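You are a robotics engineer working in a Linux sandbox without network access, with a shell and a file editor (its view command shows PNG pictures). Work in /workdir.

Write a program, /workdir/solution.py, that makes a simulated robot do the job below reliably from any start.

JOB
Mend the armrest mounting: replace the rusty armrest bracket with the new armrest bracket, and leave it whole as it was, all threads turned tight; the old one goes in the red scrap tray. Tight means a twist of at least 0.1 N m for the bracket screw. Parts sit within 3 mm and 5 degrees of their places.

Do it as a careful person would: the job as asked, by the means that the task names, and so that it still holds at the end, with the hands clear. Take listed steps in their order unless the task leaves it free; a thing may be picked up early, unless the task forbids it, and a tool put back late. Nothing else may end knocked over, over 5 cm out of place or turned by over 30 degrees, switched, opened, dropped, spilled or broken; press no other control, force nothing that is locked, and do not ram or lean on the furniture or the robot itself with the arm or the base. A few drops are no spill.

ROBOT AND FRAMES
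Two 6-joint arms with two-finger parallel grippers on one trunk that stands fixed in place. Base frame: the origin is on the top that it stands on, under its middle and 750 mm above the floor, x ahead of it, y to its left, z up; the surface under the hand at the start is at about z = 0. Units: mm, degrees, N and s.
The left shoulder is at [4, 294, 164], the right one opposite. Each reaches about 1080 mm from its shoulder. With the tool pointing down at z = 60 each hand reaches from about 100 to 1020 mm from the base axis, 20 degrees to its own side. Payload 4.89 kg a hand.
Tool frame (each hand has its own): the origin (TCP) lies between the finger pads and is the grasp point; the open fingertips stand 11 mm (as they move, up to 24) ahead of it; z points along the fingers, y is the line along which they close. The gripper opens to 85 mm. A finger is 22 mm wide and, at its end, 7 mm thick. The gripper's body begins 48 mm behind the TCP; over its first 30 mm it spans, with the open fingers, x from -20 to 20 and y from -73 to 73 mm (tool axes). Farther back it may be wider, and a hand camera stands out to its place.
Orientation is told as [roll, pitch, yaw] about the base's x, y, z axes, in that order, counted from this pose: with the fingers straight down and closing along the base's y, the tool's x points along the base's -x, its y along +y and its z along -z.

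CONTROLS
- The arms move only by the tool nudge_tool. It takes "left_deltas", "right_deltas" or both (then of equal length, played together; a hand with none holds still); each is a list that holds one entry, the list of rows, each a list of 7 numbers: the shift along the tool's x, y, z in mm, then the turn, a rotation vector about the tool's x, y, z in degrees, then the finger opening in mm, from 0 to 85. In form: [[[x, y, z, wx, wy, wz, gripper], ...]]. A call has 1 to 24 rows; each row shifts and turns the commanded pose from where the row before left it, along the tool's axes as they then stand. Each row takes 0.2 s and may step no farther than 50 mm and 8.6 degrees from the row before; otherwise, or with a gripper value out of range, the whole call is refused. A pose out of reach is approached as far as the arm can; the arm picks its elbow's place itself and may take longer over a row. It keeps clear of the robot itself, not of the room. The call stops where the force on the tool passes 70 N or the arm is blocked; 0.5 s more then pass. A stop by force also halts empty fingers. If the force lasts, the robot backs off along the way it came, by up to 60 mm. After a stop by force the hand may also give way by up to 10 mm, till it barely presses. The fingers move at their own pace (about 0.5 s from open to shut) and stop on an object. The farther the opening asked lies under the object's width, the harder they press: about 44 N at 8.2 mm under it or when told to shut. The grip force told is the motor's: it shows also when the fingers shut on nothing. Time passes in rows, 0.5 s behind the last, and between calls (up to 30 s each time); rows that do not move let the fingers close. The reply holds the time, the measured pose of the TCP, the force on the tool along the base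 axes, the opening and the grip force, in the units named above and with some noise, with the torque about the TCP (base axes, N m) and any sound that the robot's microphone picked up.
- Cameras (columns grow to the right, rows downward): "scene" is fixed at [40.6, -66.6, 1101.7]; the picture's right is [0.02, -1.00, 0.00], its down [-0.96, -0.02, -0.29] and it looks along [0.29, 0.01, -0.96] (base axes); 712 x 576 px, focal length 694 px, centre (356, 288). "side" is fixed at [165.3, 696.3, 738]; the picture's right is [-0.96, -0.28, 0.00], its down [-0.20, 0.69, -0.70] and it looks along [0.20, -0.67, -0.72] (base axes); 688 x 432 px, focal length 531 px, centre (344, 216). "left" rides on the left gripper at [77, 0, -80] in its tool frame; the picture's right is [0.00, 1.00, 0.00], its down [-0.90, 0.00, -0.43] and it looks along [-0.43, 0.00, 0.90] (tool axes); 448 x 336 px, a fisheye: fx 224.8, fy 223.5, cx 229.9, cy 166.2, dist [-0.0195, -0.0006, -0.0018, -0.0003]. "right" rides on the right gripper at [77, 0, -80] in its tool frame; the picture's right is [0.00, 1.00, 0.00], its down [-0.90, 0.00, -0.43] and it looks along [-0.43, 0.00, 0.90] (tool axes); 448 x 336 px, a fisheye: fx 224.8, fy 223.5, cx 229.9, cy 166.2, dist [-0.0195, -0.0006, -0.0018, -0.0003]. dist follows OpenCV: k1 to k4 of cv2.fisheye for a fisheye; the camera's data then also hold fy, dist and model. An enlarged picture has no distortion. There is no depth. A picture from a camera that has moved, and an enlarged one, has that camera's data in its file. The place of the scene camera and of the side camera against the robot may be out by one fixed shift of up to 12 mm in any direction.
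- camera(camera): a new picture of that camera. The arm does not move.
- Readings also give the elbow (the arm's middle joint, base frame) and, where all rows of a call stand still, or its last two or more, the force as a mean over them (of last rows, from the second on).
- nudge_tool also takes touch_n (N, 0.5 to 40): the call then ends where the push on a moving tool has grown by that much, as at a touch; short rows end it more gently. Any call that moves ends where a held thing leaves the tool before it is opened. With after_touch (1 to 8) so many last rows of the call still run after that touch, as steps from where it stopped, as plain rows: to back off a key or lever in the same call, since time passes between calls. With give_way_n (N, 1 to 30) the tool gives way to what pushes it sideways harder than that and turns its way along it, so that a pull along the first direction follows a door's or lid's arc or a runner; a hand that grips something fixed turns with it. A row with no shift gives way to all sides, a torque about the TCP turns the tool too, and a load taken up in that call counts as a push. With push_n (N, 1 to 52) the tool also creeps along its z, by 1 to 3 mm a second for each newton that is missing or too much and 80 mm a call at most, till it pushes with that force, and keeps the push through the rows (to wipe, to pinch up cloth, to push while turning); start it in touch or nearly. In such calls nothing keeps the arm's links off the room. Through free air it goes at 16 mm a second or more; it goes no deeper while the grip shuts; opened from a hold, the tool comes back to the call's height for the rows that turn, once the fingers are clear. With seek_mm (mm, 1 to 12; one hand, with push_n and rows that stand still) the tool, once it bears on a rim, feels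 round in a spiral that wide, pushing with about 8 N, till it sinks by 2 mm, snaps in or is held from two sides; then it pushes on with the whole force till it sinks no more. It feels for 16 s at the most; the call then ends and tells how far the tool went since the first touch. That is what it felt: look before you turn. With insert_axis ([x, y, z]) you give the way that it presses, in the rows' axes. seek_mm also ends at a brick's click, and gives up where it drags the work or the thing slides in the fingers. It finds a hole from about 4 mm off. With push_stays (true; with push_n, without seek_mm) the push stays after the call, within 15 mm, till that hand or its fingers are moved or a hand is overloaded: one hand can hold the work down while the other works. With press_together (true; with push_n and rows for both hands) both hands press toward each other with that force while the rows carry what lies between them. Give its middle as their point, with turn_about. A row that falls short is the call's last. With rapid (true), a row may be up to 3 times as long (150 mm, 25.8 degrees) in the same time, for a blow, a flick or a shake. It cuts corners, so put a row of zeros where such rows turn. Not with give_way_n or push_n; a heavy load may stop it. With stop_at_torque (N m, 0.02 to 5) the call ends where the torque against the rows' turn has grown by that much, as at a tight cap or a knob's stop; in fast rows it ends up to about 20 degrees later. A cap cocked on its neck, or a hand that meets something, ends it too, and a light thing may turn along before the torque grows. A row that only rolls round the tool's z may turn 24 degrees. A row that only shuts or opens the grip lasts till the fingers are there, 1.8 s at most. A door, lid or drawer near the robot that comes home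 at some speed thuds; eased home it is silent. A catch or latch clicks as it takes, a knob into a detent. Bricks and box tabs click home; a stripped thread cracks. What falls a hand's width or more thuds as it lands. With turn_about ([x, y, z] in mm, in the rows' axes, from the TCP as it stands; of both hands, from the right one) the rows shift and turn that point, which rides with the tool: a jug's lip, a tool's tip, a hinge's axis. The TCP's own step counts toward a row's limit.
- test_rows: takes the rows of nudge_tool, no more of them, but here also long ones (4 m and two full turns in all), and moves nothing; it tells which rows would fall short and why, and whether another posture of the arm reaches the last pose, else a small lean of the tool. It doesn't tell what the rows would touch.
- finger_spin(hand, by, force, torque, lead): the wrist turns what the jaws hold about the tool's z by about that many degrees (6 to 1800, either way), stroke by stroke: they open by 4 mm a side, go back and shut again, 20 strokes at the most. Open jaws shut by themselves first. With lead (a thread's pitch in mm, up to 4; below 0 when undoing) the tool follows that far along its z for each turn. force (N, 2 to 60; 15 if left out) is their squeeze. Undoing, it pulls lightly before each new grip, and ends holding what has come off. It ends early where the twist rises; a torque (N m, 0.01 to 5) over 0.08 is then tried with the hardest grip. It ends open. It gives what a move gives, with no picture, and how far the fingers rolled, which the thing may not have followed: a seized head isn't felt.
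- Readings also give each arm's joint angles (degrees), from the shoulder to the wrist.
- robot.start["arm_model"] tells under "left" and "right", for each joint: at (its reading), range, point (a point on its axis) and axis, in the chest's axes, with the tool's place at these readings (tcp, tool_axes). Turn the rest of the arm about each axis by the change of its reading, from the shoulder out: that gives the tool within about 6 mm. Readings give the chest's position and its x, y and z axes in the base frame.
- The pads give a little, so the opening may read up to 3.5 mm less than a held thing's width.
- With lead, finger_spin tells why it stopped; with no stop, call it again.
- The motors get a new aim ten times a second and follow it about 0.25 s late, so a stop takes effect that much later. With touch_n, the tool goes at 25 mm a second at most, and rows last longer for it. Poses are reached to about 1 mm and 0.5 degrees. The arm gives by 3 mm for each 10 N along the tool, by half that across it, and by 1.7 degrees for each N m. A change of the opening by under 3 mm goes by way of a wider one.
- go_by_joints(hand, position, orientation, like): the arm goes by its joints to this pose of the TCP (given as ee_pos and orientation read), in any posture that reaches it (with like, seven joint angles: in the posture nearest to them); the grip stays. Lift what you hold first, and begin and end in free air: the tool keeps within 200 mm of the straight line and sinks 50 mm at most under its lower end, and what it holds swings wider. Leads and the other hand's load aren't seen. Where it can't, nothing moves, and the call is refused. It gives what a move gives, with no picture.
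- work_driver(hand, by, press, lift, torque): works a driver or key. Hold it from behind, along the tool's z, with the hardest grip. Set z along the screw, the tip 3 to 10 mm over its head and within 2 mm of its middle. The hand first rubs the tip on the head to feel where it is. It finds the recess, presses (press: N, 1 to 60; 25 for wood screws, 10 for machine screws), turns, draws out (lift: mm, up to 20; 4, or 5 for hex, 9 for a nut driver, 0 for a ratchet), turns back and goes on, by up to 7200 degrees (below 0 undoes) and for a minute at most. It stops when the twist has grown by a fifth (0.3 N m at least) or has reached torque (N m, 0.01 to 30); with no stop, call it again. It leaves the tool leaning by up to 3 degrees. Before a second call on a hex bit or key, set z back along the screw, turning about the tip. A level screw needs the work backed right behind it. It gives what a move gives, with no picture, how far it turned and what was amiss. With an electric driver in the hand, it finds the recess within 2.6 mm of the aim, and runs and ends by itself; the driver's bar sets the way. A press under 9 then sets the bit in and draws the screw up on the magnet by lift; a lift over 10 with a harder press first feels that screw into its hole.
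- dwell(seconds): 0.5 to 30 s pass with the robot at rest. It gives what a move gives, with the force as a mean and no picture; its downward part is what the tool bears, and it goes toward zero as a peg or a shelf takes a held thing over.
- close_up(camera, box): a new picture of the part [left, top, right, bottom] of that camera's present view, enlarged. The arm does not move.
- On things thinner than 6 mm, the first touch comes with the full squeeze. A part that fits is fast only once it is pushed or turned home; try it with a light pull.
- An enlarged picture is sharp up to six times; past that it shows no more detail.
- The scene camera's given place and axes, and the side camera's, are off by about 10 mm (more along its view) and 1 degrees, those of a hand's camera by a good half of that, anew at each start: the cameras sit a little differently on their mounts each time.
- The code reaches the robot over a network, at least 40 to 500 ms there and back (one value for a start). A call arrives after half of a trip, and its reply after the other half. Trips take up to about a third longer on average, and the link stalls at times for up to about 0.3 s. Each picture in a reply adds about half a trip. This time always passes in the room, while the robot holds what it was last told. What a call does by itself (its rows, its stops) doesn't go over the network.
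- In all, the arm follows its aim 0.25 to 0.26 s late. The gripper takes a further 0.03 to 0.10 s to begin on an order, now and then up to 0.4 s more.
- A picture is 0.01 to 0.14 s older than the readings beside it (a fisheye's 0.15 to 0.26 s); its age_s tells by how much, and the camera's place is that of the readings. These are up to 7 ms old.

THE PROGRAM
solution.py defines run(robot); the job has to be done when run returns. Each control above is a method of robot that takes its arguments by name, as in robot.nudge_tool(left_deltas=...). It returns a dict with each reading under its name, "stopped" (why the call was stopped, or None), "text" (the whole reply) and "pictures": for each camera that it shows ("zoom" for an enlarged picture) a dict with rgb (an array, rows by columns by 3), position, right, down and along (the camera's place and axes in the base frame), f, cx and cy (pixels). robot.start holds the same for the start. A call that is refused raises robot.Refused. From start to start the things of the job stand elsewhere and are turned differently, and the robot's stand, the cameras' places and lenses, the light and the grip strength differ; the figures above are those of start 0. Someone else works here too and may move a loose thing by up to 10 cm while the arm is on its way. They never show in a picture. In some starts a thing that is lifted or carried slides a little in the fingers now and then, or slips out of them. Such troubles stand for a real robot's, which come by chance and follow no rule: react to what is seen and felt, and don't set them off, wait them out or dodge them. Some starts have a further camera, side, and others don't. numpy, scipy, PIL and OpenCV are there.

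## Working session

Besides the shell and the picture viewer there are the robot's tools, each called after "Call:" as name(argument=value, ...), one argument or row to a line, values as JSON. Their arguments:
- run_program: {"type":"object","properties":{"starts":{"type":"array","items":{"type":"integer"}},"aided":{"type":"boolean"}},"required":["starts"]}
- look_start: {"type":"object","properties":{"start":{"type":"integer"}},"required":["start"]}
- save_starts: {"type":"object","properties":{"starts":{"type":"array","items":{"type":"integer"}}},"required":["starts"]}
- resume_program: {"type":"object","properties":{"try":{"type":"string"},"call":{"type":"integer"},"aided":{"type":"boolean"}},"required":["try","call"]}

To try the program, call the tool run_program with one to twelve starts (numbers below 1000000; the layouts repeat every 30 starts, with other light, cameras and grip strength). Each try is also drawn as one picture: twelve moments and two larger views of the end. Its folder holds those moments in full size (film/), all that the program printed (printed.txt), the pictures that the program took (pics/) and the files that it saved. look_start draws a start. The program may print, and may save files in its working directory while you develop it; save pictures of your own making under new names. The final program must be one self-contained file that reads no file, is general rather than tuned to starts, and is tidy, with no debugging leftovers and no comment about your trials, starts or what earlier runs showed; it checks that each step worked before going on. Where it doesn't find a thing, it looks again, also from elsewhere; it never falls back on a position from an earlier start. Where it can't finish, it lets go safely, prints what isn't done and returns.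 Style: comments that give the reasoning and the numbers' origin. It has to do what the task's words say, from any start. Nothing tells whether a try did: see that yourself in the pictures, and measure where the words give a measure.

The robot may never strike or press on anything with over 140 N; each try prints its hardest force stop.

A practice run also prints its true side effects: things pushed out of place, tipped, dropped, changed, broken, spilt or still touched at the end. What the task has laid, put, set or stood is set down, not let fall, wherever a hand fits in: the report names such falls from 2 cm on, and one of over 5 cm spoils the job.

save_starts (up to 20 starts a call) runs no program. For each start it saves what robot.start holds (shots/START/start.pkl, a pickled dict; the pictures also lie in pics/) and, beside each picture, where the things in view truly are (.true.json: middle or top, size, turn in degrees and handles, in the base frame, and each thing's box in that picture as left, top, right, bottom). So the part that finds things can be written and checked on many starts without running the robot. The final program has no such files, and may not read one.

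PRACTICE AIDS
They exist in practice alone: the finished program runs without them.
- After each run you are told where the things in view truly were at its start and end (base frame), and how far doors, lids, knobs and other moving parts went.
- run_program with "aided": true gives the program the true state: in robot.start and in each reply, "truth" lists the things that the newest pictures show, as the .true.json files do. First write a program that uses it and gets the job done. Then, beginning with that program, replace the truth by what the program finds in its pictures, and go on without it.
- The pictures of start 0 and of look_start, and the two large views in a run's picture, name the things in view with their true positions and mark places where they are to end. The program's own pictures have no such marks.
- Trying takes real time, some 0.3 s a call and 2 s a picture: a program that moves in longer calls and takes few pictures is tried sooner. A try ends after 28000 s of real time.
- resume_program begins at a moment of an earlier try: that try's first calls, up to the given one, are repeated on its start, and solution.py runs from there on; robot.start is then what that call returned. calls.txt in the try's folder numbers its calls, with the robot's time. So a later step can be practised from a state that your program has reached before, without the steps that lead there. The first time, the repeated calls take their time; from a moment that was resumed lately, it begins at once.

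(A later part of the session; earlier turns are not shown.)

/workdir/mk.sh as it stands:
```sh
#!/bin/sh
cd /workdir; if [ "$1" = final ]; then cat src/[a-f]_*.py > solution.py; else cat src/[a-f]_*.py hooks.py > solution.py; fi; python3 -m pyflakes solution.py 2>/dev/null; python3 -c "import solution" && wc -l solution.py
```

```bash
cd /workdir; cat src/c_eye.py src/d_arm.py
```

```text
# -------------------------------------------------------------------- seeing

def told_pose(data):
    """A camera's pose as its picture's data tell it."""
    pose = shift(*data['position'])
    pose[:3, :3] = Rotation.from_matrix(np.column_stack([data['right'], data['down'], data['along']])).as_matrix()
    return pose


class Picture:
    """An enlarged (hence pinhole) picture of the hand's camera."""

    def __init__(self, data, tool, gap, mount):
        self.rgb = cv2.GaussianBlur(np.asarray(data['rgb'], np.float32), (0, 0), 0.7)
        self.focal = data['f']
        self.centre = np.array([data['cx'], data['cy']]) - 0.5  # from pixel corners to pixel middles
        self.told = told_pose(data)
        self.screens = [(tool, solid) for solid in gripper_solids(gap)]
        self.remount(mount)

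    def remount(self, mount):
        """Corrects the camera's told place by the step `mount`."""
        self.pose = self.told @ step(mount)
        self.eye = self.pose[:3, 3]
        return self

    def behind(self, shape, pose):
        """Notes that this thing hides what lies behind it."""
        self.screens = self.screens + [(pose, solid) for solid in shape.solids]
        return self

    def pixels(self, points):
        local = (points - self.eye) @ self.pose[:3, :3]
        return local[..., :2] / np.maximum(local[..., 2:], 1.0) * self.focal + self.centre

    def colours(self, pixels, rgb=None):
        """The colours at a 2-D array of pixels; NaN outside the picture."""
        pixels = np.clip(pixels, -9, 9999).astype(np.float32)
        return cv2.remap(self.rgb if rgb is None else rgb, pixels[..., 0], pixels[..., 1],
                         cv2.INTER_LINEAR, borderValue=(np.nan,) * 3)

    def sees(self, points):
        """Which points are in the frame and not behind the gripper or a noted thing."""
        pixels = self.pixels(points)
        seen = np.all((pixels > 3) & (pixels < np.array(self.rgb.shape[1::-1]) - 4), axis=-1)
        for pose, solid in self.screens:
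            seen &= ~solid.hides(apply(inv(pose), points), apply(inv(pose), self.eye))
        return seen

    def tint(self, points, colour):
        """How well the picture shows this colour at these points, 0 to 1; NaN if none is seen."""
        points = points[self.sees(points)]
        if not len(points):
            return np.nan
        return float(np.mean(likeness(self.colours(self.pixels(points)[None]), colour)))


def likeness(rgb, colour):
    """1 inside a colour's ranges of red/green and blue/green, fading to 0 within 10 % outside."""
    ratios = np.log((rgb[..., ::2] + 4) / (rgb[..., 1:2] + 4))
    low, high = np.log(colour).T
    return np.clip(1 + np.minimum(ratios - low, high - ratios).min(axis=-1) / 0.1, 0, 1)


class Edges:
    """Where a picture shows the edges of a shape that stands at about `pose`.

    Each visible edge point looks across its edge, `reach` mm to either side, for
    the most marked change of colour; a near change is preferred to a far one.
    """

    def __init__(self, picture, shape, pose, reach):
        self.picture = picture
        index = shape.visible(apply(inv(pose), picture.eye))
        index = index[picture.sees(apply(pose, shape.points[index]))]
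        self.points, self.weight = shape.points[index], shape.weights[index]
        world = apply(pose, self.points)
        pixels = picture.pixels(world)
        self.scale = norm(world - picture.eye, axis=1) / picture.focal  # mm a pixel
        along = unit(picture.pixels(apply(pose, self.points + 0.1 * shape.tangents[index])) - pixels)
        self.across = along @ [[0, 1], [-1, 0]]
        self.found, self.clear = pixels, np.zeros(len(index))
        if not len(index):
            return
        span = max(2.5, reach / np.median(self.scale))
        offsets = np.arange(-np.ceil(2 * span) - 2, np.ceil(2 * span) + 3) / 2
        line = pixels[:, None] + offsets[:, None] * self.across[:, None]
        profile = sum(picture.colours(line + side * along[:, None]) for side in (-1.5, 0, 1.5)) / 3
        # Sensor noise grows with the root of the brightness, so the root evens it out.
        change = np.nan_to_num(norm(np.sqrt(profile[:, 2:]) - np.sqrt(profile[:, :-2]), axis=-1))
        before, here, after = change[:, :-2], change[:, 1:-1], change[:, 2:]
        offsets = offsets[2:-2]
        marked = here / (here + 0.35) * ((here >= before) & (here > after))
        best = np.arange(len(index)), np.argmax(marked * np.exp(-(offsets / span) ** 2), axis=1)
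        bend = np.minimum(before[best] + after[best] - 2 * here[best], -1e-6)
        offset = offsets[best[1]] + np.clip((before[best] - after[best]) / bend / 4, -0.25, 0.25)
        self.found = pixels + offset[:, None] * self.across
        self.clear = np.clip(marked[best] / 0.2 - 0.6, 0, 1)  # grain alone stays under 0.12

    def misses(self, pose):
        """By how many mm the model's edges miss those found."""
        pixels = self.picture.pixels(apply(pose, self.points))
        return np.sum((pixels - self.found) * self.across, axis=1) * self.scale

    def costs(self, pose, slack):
        """The misses, cut down so that a point that took a wrong edge hardly pulls."""
        misses = self.misses(pose) / slack
        return np.sign(misses) * np.sqrt(np.log1p(misses ** 2) * self.clear * self.weight)

    def agreement(self, pose):
        """The share of the model's visible edges that the picture bears out."""
        hits = np.abs(self.misses(pose)) < np.maximum(0.4, self.scale)
        return np.sum(self.weight * self.clear * hits) / max(15.0, self.weight.sum())


def fit(shape, picture, guess, doubt):
    """The pose near `guess` at which the shape best matches the picture, and how well (0 to 1).

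    `doubt` says, in the shape's axes, how far each of the three shifts and three
    turns may be off; 0 holds it fixed.
    """
    doubt, amounts = np.array(doubt, float), np.zeros(6)
    for reach in shape.spacing / np.array([1, 1, 2, 3, 4]):
        edges = Edges(picture, shape, guess @ step(amounts * doubt), reach)
        amounts = least_squares(lambda trial: np.r_[trial, edges.costs(guess @ step(trial * doubt), reach / 3)],
                                amounts, max_nfev=12).x
    pose = guess @ step(amounts * doubt)
    return pose, edges.agreement(pose)


def search(shape, picture, guesses, radius):
    """The three likeliest places of a shape, each with a score from 0 to 1.

    Each of the guesses (which differ in turn or height) is tried at every level
    shift within `radius`. For this the picture is redrawn from straight above,
    once for each height at which the shape has edges or colours.
    """
    middle = guesses[0][:3, 3]
    pixel = norm(picture.eye - middle) / picture.focal
    cell = max(radius / 80, shape.spacing / 2, 1.3 * pixel)
    extent = max(np.abs(apply(guess, shape.points) - middle)[:, :2].max() for guess in guesses)
    count, border = int(radius / cell), int(extent / cell) + 2
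    ticks = np.arange(-count - border, count + border + 1) * cell
    grid = np.stack(np.meshgrid(ticks, ticks, 0.0, indexing='ij'), axis=-1)[:, :, 0] + middle
    smooth = cv2.GaussianBlur(picture.rgb, (0, 0), 0.4 * cell / pixel)

    @cache
    def view(height):
        colours = picture.colours(picture.pixels(grid + [0, 0, height * cell]), smooth)
        return colours, *np.gradient(np.sqrt(colours), axis=(0, 1))

    @cache
    def evidence(height, kind):
        """A map of a colour (a pair of ranges), or of edges that run one way (an angle)."""
        colours, dx, dy = view(height)
        if isinstance(kind, tuple):
            return np.nan_to_num(likeness(colours, kind)).astype(np.float32)
        c, s = float(np.cos(np.radians(kind))), float(np.sin(np.radians(kind)))
        change = np.nan_to_num(np.maximum(norm(c * dy - s * dx, axis=-1) - norm(c * dx + s * dy, axis=-1), 0))
        return cv2.GaussianBlur(change / (change + 0.2), (0, 0), 0.7)

    def mean(points, kinds, weights):
        total = np.zeros((2 * count + 1,) * 2, np.float32)
        cells = np.round((points - middle) / cell).astype(int) + [border, border, 0]
        for (i, j, height), kind, weight in zip(cells, kinds, weights):
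            total += weight * evidence(height, kind)[i:i + len(total), j:j + len(total)]
        return total / max(sum(weights), 1e-6)

    scores = []
    for guess in guesses:
        index = shape.visible(apply(inv(guess), picture.eye))
        index = index[::len(index) // 120 + 1]
        points, tangents = apply(guess, shape.points[index]), shape.tangents[index] @ guess[:3, :3].T
        sight = points - picture.eye
        tangents = tangents - sight * tangents[:, 2:] / sight[:, 2:]  # as they run on the map
        angles = np.round(np.degrees(np.arctan2(tangents[:, 1], tangents[:, 0])) / 15) % 12 * 15
        score = mean(points, angles, shape.weights[index])
        for points, colour in shape.patches:
            score *= 0.1 + 0.9 * mean(apply(guess, points), [colour] * len(points), [1] * len(points))
        scores.append(score)
    best, which = np.max(scores, axis=0), np.argmax(scores, axis=0)
    results = []
    for _ in range(3):
        i, j = np.unravel_index(np.argmax(best), best.shape)
        results.append((shift((i - count) * cell, (j - count) * cell) @ guesses[which[i, j]], float(best[i, j])))
        cv2.circle(best, (int(j), int(i)), 6, 0, -1)
    return results


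def locate(shape, picture, guesses, radius, doubt):
    """The shape's pose near the guesses, or None if its edges and colours do not show there."""
    results = []
    for guess, _ in search(shape, picture, guesses, radius):
        pose, share = fit(shape, picture, guess, doubt)
        tints = [picture.tint(apply(pose, points), colour) for points, colour in shape.patches]
        if not any(tint < 0.4 for tint in tints):
            results.append((share, pose))
        if share > 0.75 and results:
            break
    share, pose = max(results, key=lambda result: result[0], default=(0, None))
    return pose if share > 0.5 else None


def calibrate(shape, pictures, poses):
    """The step that corrects the camera's told place, and the share of edges that bear it out.

    `poses` are where each picture alone puts the same unmoved thing. They differ
    only because the camera sits otherwise than told, and the right step makes
    them one.
    """
    doubt = np.array([8, 8, 8, 1, 1, 1, 20, 20, 20, 0.3, 0.3, 5.0])
    amounts, first = np.zeros(12), poses[0]
    edge_sets = [Edges(p, shape, pose, 1.0) for p, pose in zip(pictures, poses)]
    for slack in (10, 1, 0.3, 0.2, 0.2):

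        def costs(trial):
            for picture in pictures:
                picture.remount((trial * doubt)[:6])
            pose = first @ step((trial * doubt)[6:])
            return np.concatenate([trial * min(1, 0.3 / slack)] + [e.costs(pose, slack) for e in edge_sets])

        amounts = least_squares(costs, amounts, max_nfev=30).x
        mount, pose = (amounts * doubt)[:6], first @ step((amounts * doubt)[6:])
        edge_sets = [Edges(p.remount(mount), shape, pose, min(3.0, 0.6 + slack)) for p in pictures]
    return mount, pose, np.median([edges.agreement(pose) for edges in edge_sets])


# -------------------------------------------------------------------- moving

# From the arm's model: the wrist lies 242 mm behind the TCP, in a plane 134 mm beside
# the first axis. With the wrist under 200 mm from that axis the shoulder swings in under it.
WRIST, ARM_OFFSET, NEAREST = np.array([0, 0, -242.0]), 134.0, 200.0


class Arm:
    """One arm: its readings, and its moves as rows of nudge_tool."""

    def __init__(self, robot, side):
        self.robot, self.side = robot, side
        self.foot = np.array(robot.start['arm_model'][side]['point'][0][:2])  # the upright first axis
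        self.read(robot.start)
        self.aim = self.pose  # the commanded pose, from which rows count
        self.opening = min(85.0, self.gap)

    def read(self, reply):
        self.pose = shift(*reply[self.side + '_ee_pos'])
        self.pose[:3, :3] = Rotation.from_euler('xyz', reply[self.side + '_orientation'], degrees=True).as_matrix()
        self.pose = self.pose @ DOWN
        self.gap = reply[self.side + '_finger_gap']
        self.force = np.array(reply[self.side + '_wrist_force'])
        self.roll = reply[self.side + '_joint angles'][6]

    def rows(self, poses):
        return [[*map(float, between(a, b)), float(self.opening)] for a, b in zip([self.aim] + poses, poses)]

    def nudge(self, poses, **options):
        """Plays one row to each pose. Tells whether a touch ended it; any other stop is a Trouble."""
        reply = self.robot.nudge_tool(**{self.side + '_deltas': [self.rows(poses)]}, **options)
        self.read(reply)
        stop = reply['stopped'] or ''
        touched = 'as much as was asked' in stop
        # The hand scatters by half a millimetre round its aim, so a small miss is believed only in part.
        miss = self.pose[:3, 3] - poses[-1][:3, 3]
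        self.aim = shift(*(-0.65 * miss if norm(miss) < 1.5 and not stop else 0 * miss)) @ self.pose
        if stop and not touched:
            raise Trouble(stop)
        return touched

    def move(self, *poses, pace=45.0, touch=None):
        """Goes through the poses in straight lines, `pace` mm a row. Tells whether it touched."""
        path = []
        for start, end in zip((self.aim,) + poses, poses):
            change = between(start, end)
            count = int(max(norm(change[:3]) / pace, norm(change[3:]) / 7.5)) + 1
            path += [start @ step(change * (k + 1) / count) for k in range(count)]
        if pace > 10:
            path.append(path[-1])  # time to come to rest
        for first in range(0, len(path), 24):
            if self.nudge(path[first:first + 24], **({'touch_n': touch} if touch else {})):
                return True
        if norm(between(self.pose, poses[-1])) > 8:
            raise Trouble('the hand has not got to where it was sent')
        return False

    def rise(self, by, pace=10.0):
        self.move(raised(self.aim, by), pace=pace)

    def bring(self, point, goal, **options):
        """Shifts the hand, without turning it, so that a point of the tool frame comes to `goal`."""
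        return self.move(shift(*(goal - apply(self.aim, point))) @ self.aim, **options)

    def fingers(self, opening):
        self.opening = opening
        self.nudge([self.aim])

    def spin(self, **arguments):
        """finger_spin; gives the reason for which it stopped."""
        reply = self.robot.finger_spin(hand=self.side, **arguments)
        self.read(reply)
        self.aim, self.opening = self.pose, min(85.0, self.gap)
        return reply['stopped'] or ''

    def polar(self, pose):
        """The wrist's distance and bearing from the first axis, and the last joint's angle."""
        x, y = apply(pose, WRIST)[:2] - self.foot
        distance, bearing = np.hypot(x, y), np.degrees(np.arctan2(y, x))
        slant = np.degrees(np.arcsin(ARM_OFFSET / max(distance, ARM_OFFSET)))
        return np.array([distance, bearing, wrap(heading(pose) - bearing - slant)])

    def route(self, goal, height):
        """Poses that lead to `goal`: up, round the arm's foot at that height, and down.

        The hand turns the way that keeps the last joint within its range.
        """
        start, end = self.polar(self.aim), self.polar(goal)
        start[2] = self.roll + wrap(start[2] - self.roll)
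        tilts = [turn(z=-heading(pose)) @ shift(*-pose[:3, 3]) @ pose for pose in (self.aim, goal)]
        height = max(height, self.aim[2, 3], goal[2, 3])
        count = int(max(abs(end[1] - start[1]) / 20, abs(end[2] - start[2]) / 60)) + 1
        poses = []
        for share in np.linspace(0, 1, count + 1):
            distance, bearing, roll = start + share * (end - start)
            slant = np.degrees(np.arcsin(ARM_OFFSET / max(distance, ARM_OFFSET)))
            pose = turn(z=roll + bearing + slant) @ tilts[0] @ step(share * between(*tilts))
            wrist = self.foot + apply(turn(z=bearing), [distance, 0, 0])[:2]
            poses.append(shift(*(wrist - apply(pose, WRIST)[:2]), height) @ pose)
        return poses + [goal]

    def reaches(self, goal, height):
        """Whether the arm gets to `goal`, with its shoulder clear of what stands under the hand."""
        if self.polar(goal)[0] < NEAREST:
            return False
        reply = self.robot.test_rows(**{self.side + '_deltas': [self.rows(self.route(goal, height))]})
        return 'every row is in reach' in reply['text']


class Camera:
    """A hand's camera."""

    def __init__(self, arm):
        self.arm, self.lens = arm, arm.robot.start['pictures'][arm.side]
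        self.offset = inv(arm.pose) @ told_pose(self.lens)
        self.mount = np.zeros(6)

    def take(self, points, margin=0.0):
        """An enlarged picture of these points and `margin` mm round them."""
        lens = self.lens
        local = apply(inv(self.arm.pose @ self.offset @ step(self.mount)), np.atleast_2d(points))
        angle = np.arctan2(norm(local[:, :2], axis=1), local[:, 2])[:, None]
        pixels = unit(local[:, :2]) * lens['f'] * angle * (1 + lens['dist'][0] * angle ** 2) + [lens['cx'], lens['cy']]
        extra = lens['f'] * np.arctan(margin / norm(local, axis=1))[:, None]
        size = np.array(lens['rgb'].shape[1::-1]) - 1
        low, high = np.clip([(pixels - extra).min(axis=0), (pixels + extra).max(axis=0)], 0, size)
        # A box of 76 pixels is the sixfold enlargement; past 330 the picture's rim is drawn out.
        half = np.clip((high - low) / 2, 38, [170, 165])
        middle = np.clip((low + high) / 2, half, size - half)
        corners = [int(c) for c in np.r_[middle - half, middle + half]]
        reply = self.arm.robot.close_up(camera=self.arm.side, box=corners)
        return Picture(reply['pictures']['zoom'], self.arm.pose, self.arm.gap, self.mount)

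    def vantage(self, point, distance, yaw=0.0, slant=20.0, pitch=0.0):
        """The hand pose from which the point is seen `slant` degrees from the hand's axis.

        25 degrees is the picture's middle; the fingertips begin at about 33.
        """
        sight = apply(turn(y=-slant), [0, 0, distance])
        return level(point, yaw) @ turn(y=-pitch) @ DOWN @ shift(*-(self.offset[:3, 3] + sight))
```

```bash
cd /workdir; cat src/e_handler.py
```

```text
# ------------------------------------------------- finding, taking, setting down

class Thing:
    """A thing of the job and its last known pose.

    rests: the heights and tilts at which it may lie. yaws: its headings that look different.
    """

    def __init__(self, name, shape, rests, yaws=(-180, 180)):
        self.name, self.shape, self.yaws = name, shape, yaws
        self.rests = [shift(z=rest) if np.isscalar(rest) else rest for rest in rests]
        self.pose = None

    def guesses(self, place):
        """Every way in which it may lie at a place, so finely turned that its ends are within 3 mm."""
        reach = norm(self.shape.points[:, :2], axis=1).max()
        return [level([*place, 0], yaw) @ rest for rest in self.rests
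                for yaw in np.arange(*self.yaws, min(6, np.degrees(6 / reach)))]


# Places over which the camera looks round: the arm's half of the table, then its rim.
LOOKOUTS = ((300, 200), (300, -30), (300, 430), (480, 100), (480, 330), (480, -150), (250, -200))


class Handler:
    """The left arm with its camera."""

    def __init__(self, robot):
        self.arm = Arm(robot, 'left')
        self.camera = Camera(self.arm)
        self.load = None  # the thing in the fingers,
        self.grip = None  # its pose in the tool frame,
        self.width = 0.0  # and its width between them

    def screens(self):
        """Shapes and poses of things that hide parts of others."""
        return []

    def height(self):
        """The TCP's height at which hand and load pass 12 mm over the highest part of the work."""
        depth = apply(self.grip, self.load.shape.points)[:, 2].max() if self.load else 0
        return MOUNT_Z + SOCKET_TOP + 12 + max(depth + 12, 28)

    def go(self, goal):
        if norm(goal[:2, 3] - self.arm.aim[:2, 3]) < 25 and norm(between(self.arm.aim, goal)[3:]) < 15:
            self.arm.move(goal, pace=20)
        else:
            self.arm.move(*self.arm.route(goal, self.height()), pace=30 if self.load else 45)

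    def reachable(self, goals):
        """The first of these hand poses that the arm gets to."""
        for goal in goals:
            if self.arm.reaches(goal, self.height()):
                return goal
        raise Trouble('it is out of reach')

    def look(self, points, margin):
        picture = self.camera.take(points, margin)
        for shape, pose in self.screens():
            picture.behind(shape, pose)
        return picture.behind(self.load.shape, self.arm.pose @ self.grip) if self.load else picture

    def look_round(self, place):
        """A wide picture from high over a place."""
        self.go(self.reachable(level([place[0] + out, place[1], 420]) @ DOWN for out in (60, 130, 200)))
        return self.look([*place, 0], 320)

    def sightings(self, thing, pictures):
        """Likely poses of a thing in wide pictures, best first."""
        found = []
        for picture in pictures:
            sight, height = picture.pose[:3, 2], thing.rests[0][2, 3]
            middle = picture.eye + sight * (height - picture.eye[2]) / sight[2]
            for pose, _ in search(thing.shape, picture, thing.guesses(middle[:2]), 0.55 * norm(middle - picture.eye)):
                found.append(search(thing.shape, picture, thing.guesses(pose[:2, 3]), 25)[0])
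        return [pose for pose, score in sorted(found, key=lambda hit: -hit[1]) if score > 0.3]

    def whereabouts(self, thing):
        """Poses at which to look for a thing: its last one, then what wide looks show, ever farther off."""
        places = list(LOOKOUTS)
        if thing.pose is not None:
            yield thing.pose
            last = thing.pose[:2, 3]
            places = [last] + sorted(places, key=lambda place: norm(last - place))
        for place in places:
            yield from self.sightings(thing, [self.look_round(place)])[:2]

    def measure(self, thing, guess, radius=16):
        """The thing's pose from a close picture, or None if it is not near `guess`."""
        picture = self.look(apply(guess, thing.shape.points), radius)
        loose = len(thing.rests) > 1
        return locate(thing.shape, picture, [guess @ turn(z=yaw) for yaw in range(-6, 7, 2)], radius,
                      [3, 3, 3 * loose, 3 * loose, 3 * loose, 3])

    def find(self, thing, vantage):
        """Measures where a thing is now, from the hand pose that `vantage` gives for it."""
        for guess in self.whereabouts(thing):
            try:
                goal = vantage(guess)
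            except Trouble:
                continue
            self.go(goal)
            pose = self.measure(thing, guess)
            if pose is not None:
                thing.pose = pose
                return pose
        raise Unfinished(f'the {thing.name} was not found within reach')

    def survey(self, thing, distance=200.0):
        """Finds a thing from straight above."""
        def vantage(pose):
            return self.reachable(self.camera.vantage(pose[:3, 3], distance, 0, slant) for slant in (18, 5, -8))
        return self.find(thing, vantage)

    def pick(self, thing, grasps, width, hover):
        """Finds a thing, grips it by the first of `grasps` (in its frame) within reach, and lifts it."""
        def grasp(pose):
            return self.reachable(pose @ candidate for candidate in grasps)

        self.arm.opening = width + 20
        pose = self.find(thing, lambda guess: raised(grasp(guess), hover))
        self.seize(thing, grasp(pose), width)

    def seize(self, thing, grasp, width):
        arm = self.arm
        arm.move(raised(grasp, 30), pace=20)
        if arm.move(raised(grasp, 10), pace=5, touch=12) or arm.move(grasp, pace=3, touch=8):
            if arm.pose[2, 3] > grasp[2, 3] + 2:
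                raise Trouble(f'the fingers met something on the way to the {thing.name}')
        arm.fingers(0)
        if not width - 4 < arm.gap < width + 4:
            raise Trouble(f'the fingers shut to {arm.gap:.0f} mm, not on the {thing.name}')
        # The fingers bring the thing into their middle and square to their pads.
        grip = inv(arm.pose) @ thing.pose
        self.load, self.grip, self.width = thing, shift(y=-grip[1, 3]) @ grip, width

    def lift(self, by):
        """Draws the load straight up, at first gently, in case it is still fast."""
        if self.arm.move(raised(self.arm.aim, 15), pace=3, touch=25):
            raise Trouble(f'the {self.load.name} does not come free')
        self.arm.rise(by - 15, pace=15)

    def check_hold(self):
        """Notes it if the load has slipped out. Tells whether something is held."""
        if self.load and self.arm.gap < self.width - 5:
            self.load.pose, self.load = self.arm.pose @ self.grip, None
        return self.load is not None

    def inspect(self):
        """Measures how the load sits in the fingers. It can only slide or swing between the pads."""
        name, shape, tool = self.load.name, self.load.shape, self.arm.pose
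        if not self.check_hold():
            raise Trouble(f'the {name} has slipped out')
        pad = shift(z=fingertip(self.width) - 6)
        # A screw is too small for its size in the picture to tell its distance.
        small = shape is SCREW
        guesses = [tool @ shift(z=slide) @ pad @ turn(y=swing) @ inv(pad) @ self.grip
                   for slide in ([0] if small else [0, 4, 8]) for swing in range(-12, 13, 3 if small else 2)]
        picture = self.camera.take(apply(tool @ self.grip, shape.points), 6 if small else 14)
        pose = locate(shape, picture, guesses, 6 if small else 12, [1, 1, 0, 2, 3, 0] if small else [3] * 6)
        if pose is None:
            raise Trouble(f'the {name} does not show in the fingers as it should')
        self.grip = inv(tool) @ pose

    def set_down(self, goal, entry, slack, point=(0, 0, 0), force=4.0):
        """Lowers the load to the pose `goal` by touch and lets go.

        entry: how far over the goal it can first meet something. slack: by how much it may stop short.
        point: the point of the load whose place matters most.
        """
        arm = self.arm
        self.go(raised(goal, entry + 12) @ inv(self.grip))
        self.inspect()
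        arm.move(raised(goal, entry + 6) @ inv(self.grip), pace=5)
        held, place = apply(self.grip, point), apply(goal, point)
        arm.bring(held, place + (entry + 3) * UP, pace=3)
        if not arm.bring(held, place + (entry - 4) * UP, pace=1.2, touch=force):
            if not arm.move(raised(arm.aim, 2 - entry - slack - 4), pace=1.2 + entry / 25, touch=force):
                raise Trouble(f'the {self.load.name} met nothing where it was to go')
        short = apply(arm.pose, held)[2] - place[2]
        if short > slack:
            raise Trouble(f'the {self.load.name} stopped {short:.1f} mm short of its place')
        self.release(goal)

    def release(self, pose):
        self.load.pose, self.load = pose, None
        self.arm.fingers(min(85, self.width + 14))
        self.arm.rise(35)

    def persist(self, action, *arguments, tries=5):
        """Does a step, and begins it again after a trouble."""
        for _ in range(tries):
            try:
                return action(*arguments)
            except Trouble as trouble:
                print('trouble:', trouble)
                last = trouble
                self.back_off()
        raise Unfinished(last)

    def back_off(self):
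        try:
            if not self.check_hold():
                self.arm.fingers(max(self.arm.gap, self.width) + 10 if self.arm.gap < 70 else 85)
            self.arm.rise(30)
        except Trouble:
            self.check_hold()
```

```bash
cd /workdir; cat src/f_job.py; cat hooks.py
```

```text
# ----------------------------------------------------------------------- the job

def leaning(grasp, leans=(0, 10, 15, 20, 25)):
    """A grasp, then the same with the hand leant about its closing line, as near the arm's foot it must be."""
    return [grasp @ turn(y=angle) for angle in leans]


# Grasps, as hand poses in the thing's frame. The fingertips stop 2 to 3 mm over what lies under them.
COVER_GRASPS = leaning(shift(z=26) @ DOWN, (0,))
BRACKET_GRASPS = leaning(level([0, SOCKET_Y, 28], 90) @ DOWN, (0, -10, -15, -20, -25))
DRIVER_GRASPS = leaning(shift(z=-19) @ DOWN)
SCREW_GRASP = shift(z=18) @ DOWN
COVER_PARK = shift(40, -110, -PLATE)  # a free place on the seat, in the mount's frame
MEETING = level([420, 40, 449], 45)  # the driver's pose when the right hand comes to its bar
RIGHT_PARK = level([480, -480, 400]) @ DOWN
LOOSE = HEAD_HEIGHT + THREAD  # the head's top over the plate, when the screw is not turned in
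TIGHT = 0.13  # N m: the 0.1 asked for, and a margin for the reading's noise


class Job(Handler):

    def __init__(self, robot):
        super().__init__(robot)
        self.helper = Arm(robot, 'right')
        self.helper_camera = Camera(self.helper)
        lying = [raised(LYING, z) for z in (SEAT_Z, 0)]
        self.mount = Thing('armrest mounting', COVERED, [MOUNT_Z])
        self.cover = Thing('cover', COVER, [SEAT_Z, MOUNT_Z + 8, 0], (-90, 90))
        self.rusty = Thing('rusty bracket', RUSTY, [MOUNT_Z] + lying)
        self.new = Thing('new bracket', NEW, [REST_Z] + lying)
        self.block = Thing('screw block', BLOCK, [BLOCK_HEIGHT], (-180, 0))
        self.tray = Thing('red tray', TRAY, [TRAY_Z], (-90, 90))
        self.driver = Thing('electric driver', DRIVER, [DRIVER_Z], (-90, 90))
        self.stand = Thing("driver's stand", STAND, [STAND_Z], (-90, 90))
        self.screws = [Thing('screw', SCREW, []) for _ in SCREW_HOLES]
        # For each screw that stands in a hole: the thing with the hole, and the head's pose in its frame.
        self.homes = {screw: (self.mount, shift(x, 0, HEAD_HEIGHT)) for screw, x in zip(self.screws, SCREW_HOLES)}
        self.first_way = None

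    def screens(self):
        screens = [(SCREW, base.pose @ head) for base, head in self.homes.values() if base.pose is not None]
        return screens + ([(BARE, self.mount.pose)] if self.mount.shape in (RUSTY, NEW) else [])

    def steps(self):
        """The steps in their order: what each does, its method and that method's arguments."""
        yield 'the things found', self.get_bearings
        yield 'the cover taken off', self.cover_off
        yield 'the screws undone', self.drive_all, False
        for k, screw in enumerate(self.screws):
            yield f'screw {k + 1} taken out', self.move_screw, screw, self.block, shift(BLOCK_HOLES[k]), BLOCK_BORE
        yield 'the rusty bracket in the tray', self.scrap_rusty
        yield 'the new bracket on the pins', self.fit_new
        for k, screw in enumerate(self.screws):
            yield f'screw {k + 1} put in', self.move_screw, screw, self.mount, shift(SCREW_HOLES[k]), PLATE
        yield 'the screws driven home', self.drive_all, True
        for k, screw in enumerate(self.screws):
            yield f'screw {k + 1} tight', self.tighten, screw
        yield 'the cover put on', self.cover_on

    # ------------------------------------------------------------ looking round

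    def get_bearings(self):
        self.arm.opening = 60
        self.arm.move(at_height(self.arm.aim, 420))
        self.helper.move(at_height(self.helper.aim, RIGHT_PARK[2, 3]), RIGHT_PARK)
        pictures = [self.look_round(place) for place in LOOKOUTS[2::-1]]
        self.block.pose = next(iter(self.sightings(self.block, pictures)), None)
        self.calibrate()
        for thing in (self.mount, self.new, self.tray, self.driver):
            sightings = self.sightings(thing, [picture.remount(self.camera.mount) for picture in pictures])
            thing.pose = next(iter(sightings), None)

    def calibrate(self):
        """Learns how the camera sits on the hand, from looks at the block from several sides."""
        self.block.rests *= 2  # its height cannot be trusted before this
        middle = self.survey(self.block, 250)[:3, 3]
        self.block.rests = self.block.rests[:1]
        views = []
        # Yaw, pitch, distance and side step. The side steps lead away from the leaflet behind the block.
        for yaw, pitch, distance, side in ((0, 0, 190, 0), (-80, 0, 210, -45), (-80, -20, 240, 0), (0, 20, 230, 50),
                                           (80, 0, 210, 45), (80, -20, 300, 0), (0, 0, 330, 0)):
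            goal = self.camera.vantage(middle, distance, yaw, 25, pitch) @ shift(y=side)
            if self.arm.reaches(goal, 0):
                self.arm.move(*self.arm.route(goal, 0))
                picture = self.camera.take(middle, 78)
                pose = locate(BLOCK, picture, [self.block.pose @ turn(z=a) for a in range(-6, 7, 2)], 28,
                              [3, 3, 10, 0, 0, 3])
                views += [(picture, pose)] if pose is not None else []
        if len(views) < 5:
            raise Trouble('too few looks showed the screw block')
        mount, self.block.pose, share = calibrate(BLOCK, *zip(*views))
        if share < 0.6:
            raise Trouble('the looks at the screw block do not agree')
        self.camera.mount = mount

    # ---------------------------------------------------------------- the cover

    def beside(self, seat, offset):
        """A vantage for find(): the load is held at this offset from its seat, and leaves the view free."""
        return lambda pose: pose @ shift(*offset) @ seat @ inv(self.grip)

    def cover_off(self):
        if self.cover.pose is None:
            self.cover.pose = self.survey(self.mount)
        if not self.load:
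            self.pick(self.cover, COVER_GRASPS, 32, 40)
            self.lift(30)
        self.set_down(self.mount.pose @ COVER_PARK, 0, 8)
        self.mount.shape = RUSTY

    def cover_on(self):
        if not self.load:
            self.pick(self.cover, COVER_GRASPS, 32, 40)
            self.lift(30)
        mount = self.find(self.mount, self.beside(np.eye(4), (60, -65, 70)))
        self.set_down(mount, PIN_TOP, 4)
        pose = self.survey(self.cover, 180)
        miss = between(mount, pose)
        if norm(miss[:3]) > 2.5 or norm(miss[3:]) > 3:
            raise Trouble('the cover is not in its place')

    # ------------------------------------------------------------- the brackets

    def scrap_rusty(self):
        seats = [turn(z=yaw) @ shift(0, -33, TRAY_FLOOR - TRAY_Z) @ LYING for yaw in (0, 180)]
        if not self.load:
            tray = self.survey(self.tray, 340)
            grasps = [g for g in BRACKET_GRASPS if self.arm.reaches(tray @ seats[0] @ g, self.height())]
            if self.rusty.pose is None:
                self.rusty.pose = self.mount.pose
            self.pick(self.rusty, grasps or BRACKET_GRASPS, 48, 45)
            self.lift(35)
        self.mount.shape = BARE
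        seat = seats[not self.arm.reaches(self.tray.pose @ seats[0] @ inv(self.grip), self.height())]
        tray = self.find(self.tray, self.beside(seat, (0, 0, 150)))
        self.set_down(tray @ seat, TRAY_Z, 8)
        self.arm.rise(150, pace=45)
        inside = between(self.survey(self.tray, 340), self.measure(self.rusty, self.rusty.pose, 30))
        if abs(inside[0]) > 30 or abs(inside[1]) > 50:
            raise Trouble('the rusty bracket is not in the tray')

    def fit_new(self):
        if not self.load:
            self.pick(self.new, BRACKET_GRASPS, 48, 45)
            self.lift(35)
        mount = self.find(self.mount, self.beside(np.eye(4), (0, 50, 45)))
        self.set_down(mount, PIN_TOP + PLATE, 4, force=6)
        miss = between(mount, self.survey(self.new))
        if norm(miss[:3]) > 2.5 or norm(miss[3:]) > 3:
            raise Trouble('the new bracket is not in its place')
        self.mount.shape, self.mount.pose = NEW, at_height(level(self.new.pose[:3, 3], heading(self.new.pose)), MOUNT_Z)

    # --------------------------------------------------------------- the screws

    def over_hole(self, base, hole):
        """Brings the fingers over a hole, and gives the hole's pose as seen from there."""
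        def vantage(pose):
            return level(apply(pose @ hole, [0, 0, 55])) @ DOWN
        return level((self.find(base, vantage) @ hole)[:3, 3])

    def head_height(self, hole):
        """How high a screw's head stands over this hole, or None if none stands upright in it."""
        guess = raised(hole, 7)
        picture = self.camera.take(guess[:3, 3], 14)
        pose = locate(SCREW, picture, [guess], 6, [1, 1, 0, 0, 0, 0])
        if pose is None:
            return None
        # The head lies where the line of sight to it comes nearest to the hole's axis.
        sight = pose[:3, 3] - picture.eye
        head = picture.eye + sight * ((hole[:2, 3] - picture.eye[:2]) @ sight[:2]) / (sight[:2] @ sight[:2])
        return head[2] - hole[2, 3] if norm(head[:2] - hole[:2, 3]) < 2 else None

    def reach_screw(self, screw):
        """Looks at a screw in its hole and shuts the fingers on its head."""
        base, head = self.homes[screw]
        self.arm.opening = 24
        hole = self.over_hole(base, at_height(head, 0))
        height = self.head_height(hole)
        if height is None:
            raise Trouble('the screw does not stand in its hole')
        if abs(height - head[2, 3]) < 2:
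            height = head[2, 3]
        screw.pose = raised(hole, height)
        self.seize(screw, raised(hole, max(height, 7.2)) @ SCREW_GRASP, 11)
        return height

    def move_screw(self, screw, base, hole, depth):
        if not self.load:
            self.reach_screw(screw)
            self.lift(22)
            del self.homes[screw]
        top = shift(z=SCREW_LENGTH - depth)
        place = self.over_hole(base, hole)
        self.set_down(place @ top, depth, depth - 2.5, (0, 0, -SCREW_LENGTH), force=3)
        self.homes[screw] = base, hole @ top
        if self.head_height(place) is None:
            raise Trouble('the screw does not stand in its hole')

    def tighten(self, screw):
        self.reach_screw(screw)
        self.load = None
        stop = self.arm.spin(by=90, lead=1, torque=TIGHT)
        self.arm.fingers(24)
        self.arm.rise(30)
        if 'twist' not in stop:
            raise Trouble('the screw is not tight yet')

    # --------------------------------------------------------------- the driver

    def drive_all(self, inward):
        self.persist(self.take_driver)
        self.persist(self.set_bar, inward)
        for screw in self.screws:
            self.persist(self.drive, screw, inward)
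        if inward != self.first_way and inward:
            self.persist(self.set_bar, self.first_way)
        self.persist(self.return_driver)

    def take_driver(self):
        self.pick(self.driver, DRIVER_GRASPS, 42, 65)
        self.stand.pose = at_height(self.driver.pose, STAND_Z)
        self.lift(DRIVER_Z - 20)

    def return_driver(self):
        seat = shift(z=DRIVER_Z - STAND_Z)
        self.go(raised(self.stand.pose @ seat, DRIVER_Z - 20) @ inv(self.grip))
        stand = self.find(self.stand, self.beside(seat, (12, 0, STAND_BORE + 30)))
        self.set_down(stand @ seat, STAND_BORE, 8, (0, 0, -DRIVER_LENGTH), force=6)

    def set_bar(self, inward):
        """The right hand pushes the driver's bar across: with its green end in, it drives in."""
        helper = self.helper
        self.go(MEETING @ inv(self.grip))
        self.inspect()
        # The open fingers come level round the bar, 3 mm under its middle to stay clear of the body.
        fork = self.arm.pose @ self.grip @ shift(z=-BAR_DEPTH - 3) @ turn(y=-80) @ DOWN
        ready = fork @ shift(z=-120)
        helper.move(shift(60, -60, 0) @ ready, ready)

        def drives_in():
            picture = self.helper_camera.take(fork[:3, 3], 50)
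            pixel = norm(picture.eye - fork[:3, 3]) / picture.focal
            return np.sum(likeness(picture.rgb, GREEN) > 0.5) * pixel ** 2 < 35  # mm2; out, it shows some 100

        way = drives_in()
        if self.first_way is None:
            self.first_way = way
        if way != inward:
            helper.move(fork, pace=20)
            helper.move(fork @ shift(y=-21 if inward else 21), pace=1.5, touch=8)
            helper.move(fork, ready, pace=20)
            way = drives_in()
        helper.move(shift(60, -60, 0) @ ready, RIGHT_PARK)
        if way != inward:
            raise Trouble("the driver's bar has not gone across")

    def drive(self, screw, inward):
        """Sets the bit in a screw's recess and presses, which starts the motor, till the screw moves no more."""
        arm, head = self.arm, self.homes[screw][1]
        seat = head @ shift(z=DRIVER_LENGTH)
        mount = self.find(self.mount, self.beside(seat, (55, 0, 25)))
        self.go(raised(mount @ seat, 12) @ inv(self.grip))
        self.inspect()
        arm.move(raised(mount @ seat, 7) @ inv(self.grip), pace=5)
        tip, top = apply(self.grip, [0, 0, -DRIVER_LENGTH]), (mount @ head)[:3, 3]
        arm.bring(tip, top + 3 * UP, pace=3)
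        if not arm.bring(tip, top - 6 * UP, pace=1, touch=3):
            raise Trouble('the bit met no screw')
        heights = [apply(arm.pose, tip)[2]]
        for _ in range(6):
            arm.nudge([arm.aim] * 20, push_n=12, insert_axis=[float(c) for c in -arm.aim[2, :3]])
            heights.append(apply(arm.pose, tip)[2])
            if len(heights) > 2 and abs(heights[-1] - heights[-2]) < 0.6:
                break
        arm.rise(15, pace=5)
        goal = HEAD_HEIGHT if inward else LOOSE
        self.homes[screw] = self.mount, at_height(head, goal)


def run(robot):
    job = Job(robot)
    steps = list(job.steps())
    for done, (words, action, *arguments) in enumerate(steps):
        try:
            job.persist(action, *arguments)
        except Unfinished as reason:
            print('stopped:', reason)
            print('not done:', '; '.join(step[0] for step in steps[done:]))
            return
        print('done:', words)
    job.arm.move(at_height(job.arm.aim, 300))


# ---------------------------------------------------------------- dev hooks
import pickle, time
np.set_printoptions(precision=1, suppress=True, linewidth=200)
class Spy:
    def __init__(s, robot):
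        s.robot = robot; s.start = robot.start; s.last = robot.start; s.Refused = robot.Refused; s.n = 0; s.calls = 0; s.truth = robot.start.get('truth'); s.tag = ''
    def __getattr__(s, name):
        def call(**k):
            r = getattr(s.robot, name)(**k); s.calls += 1
            if 'left_ee_pos' in r: s.last = r
            if name == 'close_up':
                s.n += 1; s.truth = r.get('truth'); p = r['pictures']['zoom']
                d = dict(p, last={a: b for a, b in s.last.items() if a not in ('pictures', 'truth')}, truth=s.truth, mount=MOUNT[0], side=k['camera'])
                d['rgb'] = cv2.imencode('.png', p['rgb'])[1]
                pickle.dump(d, open('p%03d.pkl' % s.n, 'wb'))
            elif name != 'test_rows':
                for l in r['text'].split('\n'):
                    if l.startswith('heard'): print('      >', l, 't', r['t'])
            return r
        return call
    def st(s, tag='', h='left'):
        l = s.last; print('     ', tag, 't', l['t'], l[h+'_ee_pos'], l[h+'_orientation'], 'F', l[h+'_wrist_force'], 'T', l[h+'_ft_torque'], 'gap', l[h+'_finger_gap'], (l['stopped'] or '')[-60:])
MOUNT = [np.zeros(6)]
SPY = [None]
NAMES = {id(v): k for k, v in list(globals().items()) if isinstance(v, Shape)}
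def true_poses(shape):
    n = NAMES[id(shape)]; out = []
    for t in SPY[0].truth or []:
        if 'centre' not in t: continue
        c = np.array(t['centre'], float); y = t.get('yaw', 0); m = t['name']
        if (m == 'armrest bracket' and n == 'NEW') or (m == 'rusty armrest bracket' and n in ('RUSTY', 'COVERED')): out.append((c, (0, 25, 4), t))
        if m == 'screw cover' and n == 'COVER': out.append((c, (0, 0, 8.5), t))
        if m == 'screw block' and n == 'BLOCK': out.append((c, (0, 0, -6), t))
        if m == 'red scrap tray' and n == 'TRAY': out.append((c, (0, 0, -12.5), t))
        if m == 'tool block' and n == 'STAND': out.append((c, (42, 0, -35), t))
        if m == 'typist seat' and n == 'BARE': out.append((c, (0, -155, -32), t))
        if m == 'bracket screw' and n == 'SCREW': out.append((c, (0, 0, -7.5), t))
        if m == 'electric cross screwdriver shaft' and n == 'DRIVER' and t.get('pivot'): out.append((np.array(t['pivot'], float), (0, 0, -220), t))
    return out
_fit = fit; LASTFIT = []
def fit(*a, **k):
    r = _fit(*a, **k); LASTFIT.append(round(float(r[1]), 2)); return r
_locate = locate; LOG = []
def locate(shape, picture, guesses, radius, doubt):
    LASTFIT.clear(); t0 = time.process_time(); pose = _locate(shape, picture, guesses, radius, doubt); n = NAMES[id(shape)]; s = SPY[0]
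    LOG.append(dict(n=s.n, shape=n, pose=pose, guesses=guesses, radius=radius, doubt=doubt, screens=[(p, [k for k, v in globals().items() if isinstance(v, Shape) and so in v.solids][:1]) for p, so in picture.screens[5:]]))
    pickle.dump(LOG, open('log.pkl', 'wb'))
    ref = pose if pose is not None else guesses[len(guesses) // 2]; T = sorted(true_poses(shape), key=lambda o: norm(apply(ref, o[1]) - o[0]))
    e = 'err %s tilt %s/%.0f' % (apply(ref, T[0][1]) - T[0][0], T[0][2].get('tilt'), lean(ref)) if T else ''
    tints = [round(picture.tint(apply(ref, p), c), 1) for p, c in shape.patches]
    print('   p%03d' % s.n, n, 'OK' if pose is not None else 'NONE', ref[:3, 3], '%.1f' % heading(ref), LASTFIT, tints, e, 'cpu %.1f' % (time.process_time() - t0))
    return pose
_calibrate = calibrate
def calibrate(*a):
    r = _calibrate(*a); MOUNT[0] = r[0]; print('   calib', r[0], r[1][:3, 3], round(r[2], 2)); return r
_nudge = Arm.nudge
def nudge(self, poses, **o):
    try: r = _nudge(self, poses, **o)
    except Trouble: SPY[0].st('STOP', self.side); raise
    if r or 'push_n' in o or (self.opening == 0 and len(poses) == 1): SPY[0].st('touch' if r else 'push' if o else 'grip', self.side)
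    return r
Arm.nudge = nudge
_spin = Arm.spin
def spin(self, **a):
    r = _spin(self, **a); SPY[0].st('spin'); print('      ', [l for l in SPY[0].last['text'].split('\n') if l.startswith(('strokes', 'fingers'))]); return r
Arm.spin = spin
_release = Handler.release
def release(self, pose):
    print('      release: off', between(pose, self.arm.pose @ self.grip)); _release(self, pose)
Handler.release = release
_run = run
def run(robot):
    import builtins, io, traceback
    SPY[0] = Spy(robot); f = open('dev.txt', 'w'); P = builtins.print
    def pr(*a, **k):
        text = ' '.join(map(str, a))
        if not text.startswith(' '): text += '   [t %.0f, call %d]' % (SPY[0].last['t'], SPY[0].calls)
        P(text, file=f, flush=True)
        if not text.startswith((' ', 'done')): P(text[:170])
    globals()['print'] = pr
    try: _run(SPY[0])
    except Exception: pr(traceback.format_exc()); raise
```

```bash
cd /workdir; sed -i "s/\[DRIVER_Z\], (-90, 90))/[DRIVER_Z], (-45, 45))/" src/f_job.py; ./mk.sh
```

```text
1225 solution.py
```

Call:
run_program(
  starts=[4,7],
  aided=true,
)

```text
start 4: the program ran to its end; ended at 279 s after 171 calls; force stops 0; side effects: ts drivers tipped; ts drivers was pushed out of place; picture: runs/025_start4/film.png
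truly, at the start (base frame, mm): armrest bracket middle [323.0, 178.0, 37.0], turned -82.0 degrees; armrest bracket middle [405.0, -330.0, 79.0], turned 90.0 degrees; screw cover middle [405.0, 5.0, 84.0], turned -90.0 degrees; screw cover middle [405.0, -305.0, 84.0], turned -90.0 degrees; rusty armrest bracket middle [405.0, 30.0, 79.0], turned -90.0 degrees; scrap top [349.0, 358.0, 4.0], turned -85.0 degrees; seat leaflet middle [606.0, 354.0, 133.0], turned -89.0 degrees; cross screwdriver middle [422.0, 529.0, 101.0], turned -11.0 degrees; typist seat middle [405.0, -150.0, 43.0], turned -90.0 degrees; electric cross screwdriver middle [340.0, 546.0, 159.0], turned -11.0 degrees; screw block middle [465.0, 190.0, 6.0], turned -90.0 degrees; way bar (green end pushed in: it drives in; red: o middle [341.0, 550.0, 108.0], slid to -5.0 (shut -5.0, open 5.0); tool block middle [382.0, 537.0, 35.0], turned -11.0 degrees; red scrap tray middle [349.0, 358.0, 13.0], turned -85.0 degrees; electric cross screwdriver shaft middle [340.0, 545.0, 55.0], turned to 0.0 degrees (shut 0.0, open 360.0)
truly, at the end (base frame, mm): armrest bracket middle [324.0, 170.0, 37.0], turned -86.0 degrees; armrest bracket middle [405.0, -330.0, 79.0], turned 90.0 degrees; bracket screw middle [339.0, 5.0, 78.0], turned 115.0 degrees; bracket screw middle [405.0, 5.0, 78.0], turned 142.0 degrees; bracket screw middle [471.0, 5.0, 78.0], turned -163.0 degrees; screw cover middle [445.0, -106.0, 79.0], turned -90.0 degrees; screw cover middle [405.0, -305.0, 84.0], turned -90.0 degrees; rusty armrest bracket middle [405.0, 30.0, 79.0], turned -90.0 degrees; scrap top [360.0, 299.0, 4.0], turned -86.0 degrees; typist seat middle [405.0, -150.0, 43.0], turned -90.0 degrees; screw block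 middle [465.0, 185.0, 6.0], turned -88.0 degrees
truly, parts that move: way bar (green end pushed in: it drives in; red: o slides from -5 (shut) to 5 (open) mm: -5 at the start, -5 to -5 on the way, -5 at the end; electric cross screwdriver shaft turns from 0 (shut) to 360 (open) degrees: 0 at the start, 0 to 15249.5 on the way, 15249.5 at the end
trouble: stopped in row 10 (left hand): the held thing left the tool; the commanded pose is now the measured one   [t 201, call 113]
trouble: it is out of reach   [t 219, call 127]
trouble: it is out of reach   [t 238, call 141]
trouble: it is out of reach   [t 256, call 155]
trouble: it is out of reach   [t 275, call 169]
stopped: it is out of reach   [t 278, call 171]
not done: screw 1 taken out; screw 2 taken out; screw 3 taken out; the rusty bracket in the tray; the new bracket on the pins; screw 1 put in; screw 2 put in; screw 3 put

start 7: the program ran to its end; ended at 361 s after 245 calls; force stops 0; side effects: none; picture: runs/025_start7/film.png
truly, at the start (base frame, mm): armrest bracket middle [271.0, 208.0, 37.0], turned -105.0 degrees; armrest bracket middle [405.0, -330.0, 79.0], turned 90.0 degrees; screw cover middle [405.0, 5.0, 84.0], turned -90.0 degrees; screw cover middle [405.0, -305.0, 84.0], turned -90.0 degrees; rusty armrest bracket middle [405.0, 30.0, 79.0], turned -90.0 degrees; scrap top [345.0, 410.0, 4.0], turned -90.0 degrees; seat leaflet middle [602.0, 339.0, 133.0], turned -89.0 degrees; cross screwdriver middle [427.0, 553.0, 101.0], turned 3.0 degrees; typist seat middle [405.0, -150.0, 43.0], turned -90.0 degrees; electric cross screwdriver middle [343.0, 551.0, 159.0], turned 3.0 degrees; way bar (green end pushed in: it drives in; red: o middle [343.0, 555.0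, 108.0], slid to -5.0 (shut -5.0, open 5.0); screw block middle [465.0, 190.0, 6.0], turned -90.0 degrees; tool block middle [386.0, 551.0, 35.0], turned 3.0 degrees; electric cross screwdriver shaft middle [343.0, 550.0, 55.0], turned to 0.0 degrees (shut 0.0, open 360.0); red scrap tray middle [345.0, 410.0, 13.0], turned -90.0 degrees
truly, at the end (base frame, mm): armrest bracket middle [271.0, 208.0, 37.0], turned -105.0 degrees; armrest bracket middle [404.0, -328.0, 79.0], turned 90.0 degrees; bracket screw middle [339.0, 7.0, 72.0], turned -90.0 degrees; bracket screw middle [405.0, 7.0, 72.0], turned -90.0 degrees; bracket screw middle [471.0, 7.0, 72.0], turned -90.0 degrees; screw cover middle [445.0, -104.0, 79.0], turned -90.0 degrees; screw cover middle [404.0, -303.0, 84.0], turned -90.0 degrees; rusty armrest bracket middle [405.0, 32.0, 79.0], turned -90.0 degrees; scrap top [345.0, 410.0, 4.0], turned -90.0 degrees; typist seat middle [405.0, -148.0, 43.0], turned -90.0 degrees; screw block middle [465.0, 190.0, 6.0], turned -90.0 degrees
truly, parts that move: way bar (green end pushed in: it drives in; red: o slides from -5 (shut) to 5 (open) mm: -5 at the start, -5 to -5 on the way, -5 at the end; electric cross screwdriver shaft turns from 0 (shut) to 360 (open) degrees: 0 at the start, 0 to 13661.9 on the way, 13661.8 at the end
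trouble: the electric driver stopped 66.2 mm short of its place   [t 181, call 109]
trouble: the electric driver stopped 66.3 mm short of its place   [t 191, call 118]
trouble: the electric driver stopped 67.4 mm short of its place   [t 202, call 127]
trouble: the fingers shut to 0 mm, not on the screw   [t 249, call 158]
trouble: it is out of reach   [t 274, call 179]
trouble: stopped in row 5 (left hand): the held thing left the tool; the commanded pose is now the measured one   [t 306, call 201]
trouble: it is out of reach   [t 330, call 222]
trouble: it is out of reach   [t 358, call 243]
stopped: it is out of reach   [t 361, call 245]
not done: screw 1 taken out; screw 2 taken out; screw 3 taken out; the rusty bracket in the tray; the new bracket on the pins; screw 1 put in; screw 2 put in; screw 3 put
```

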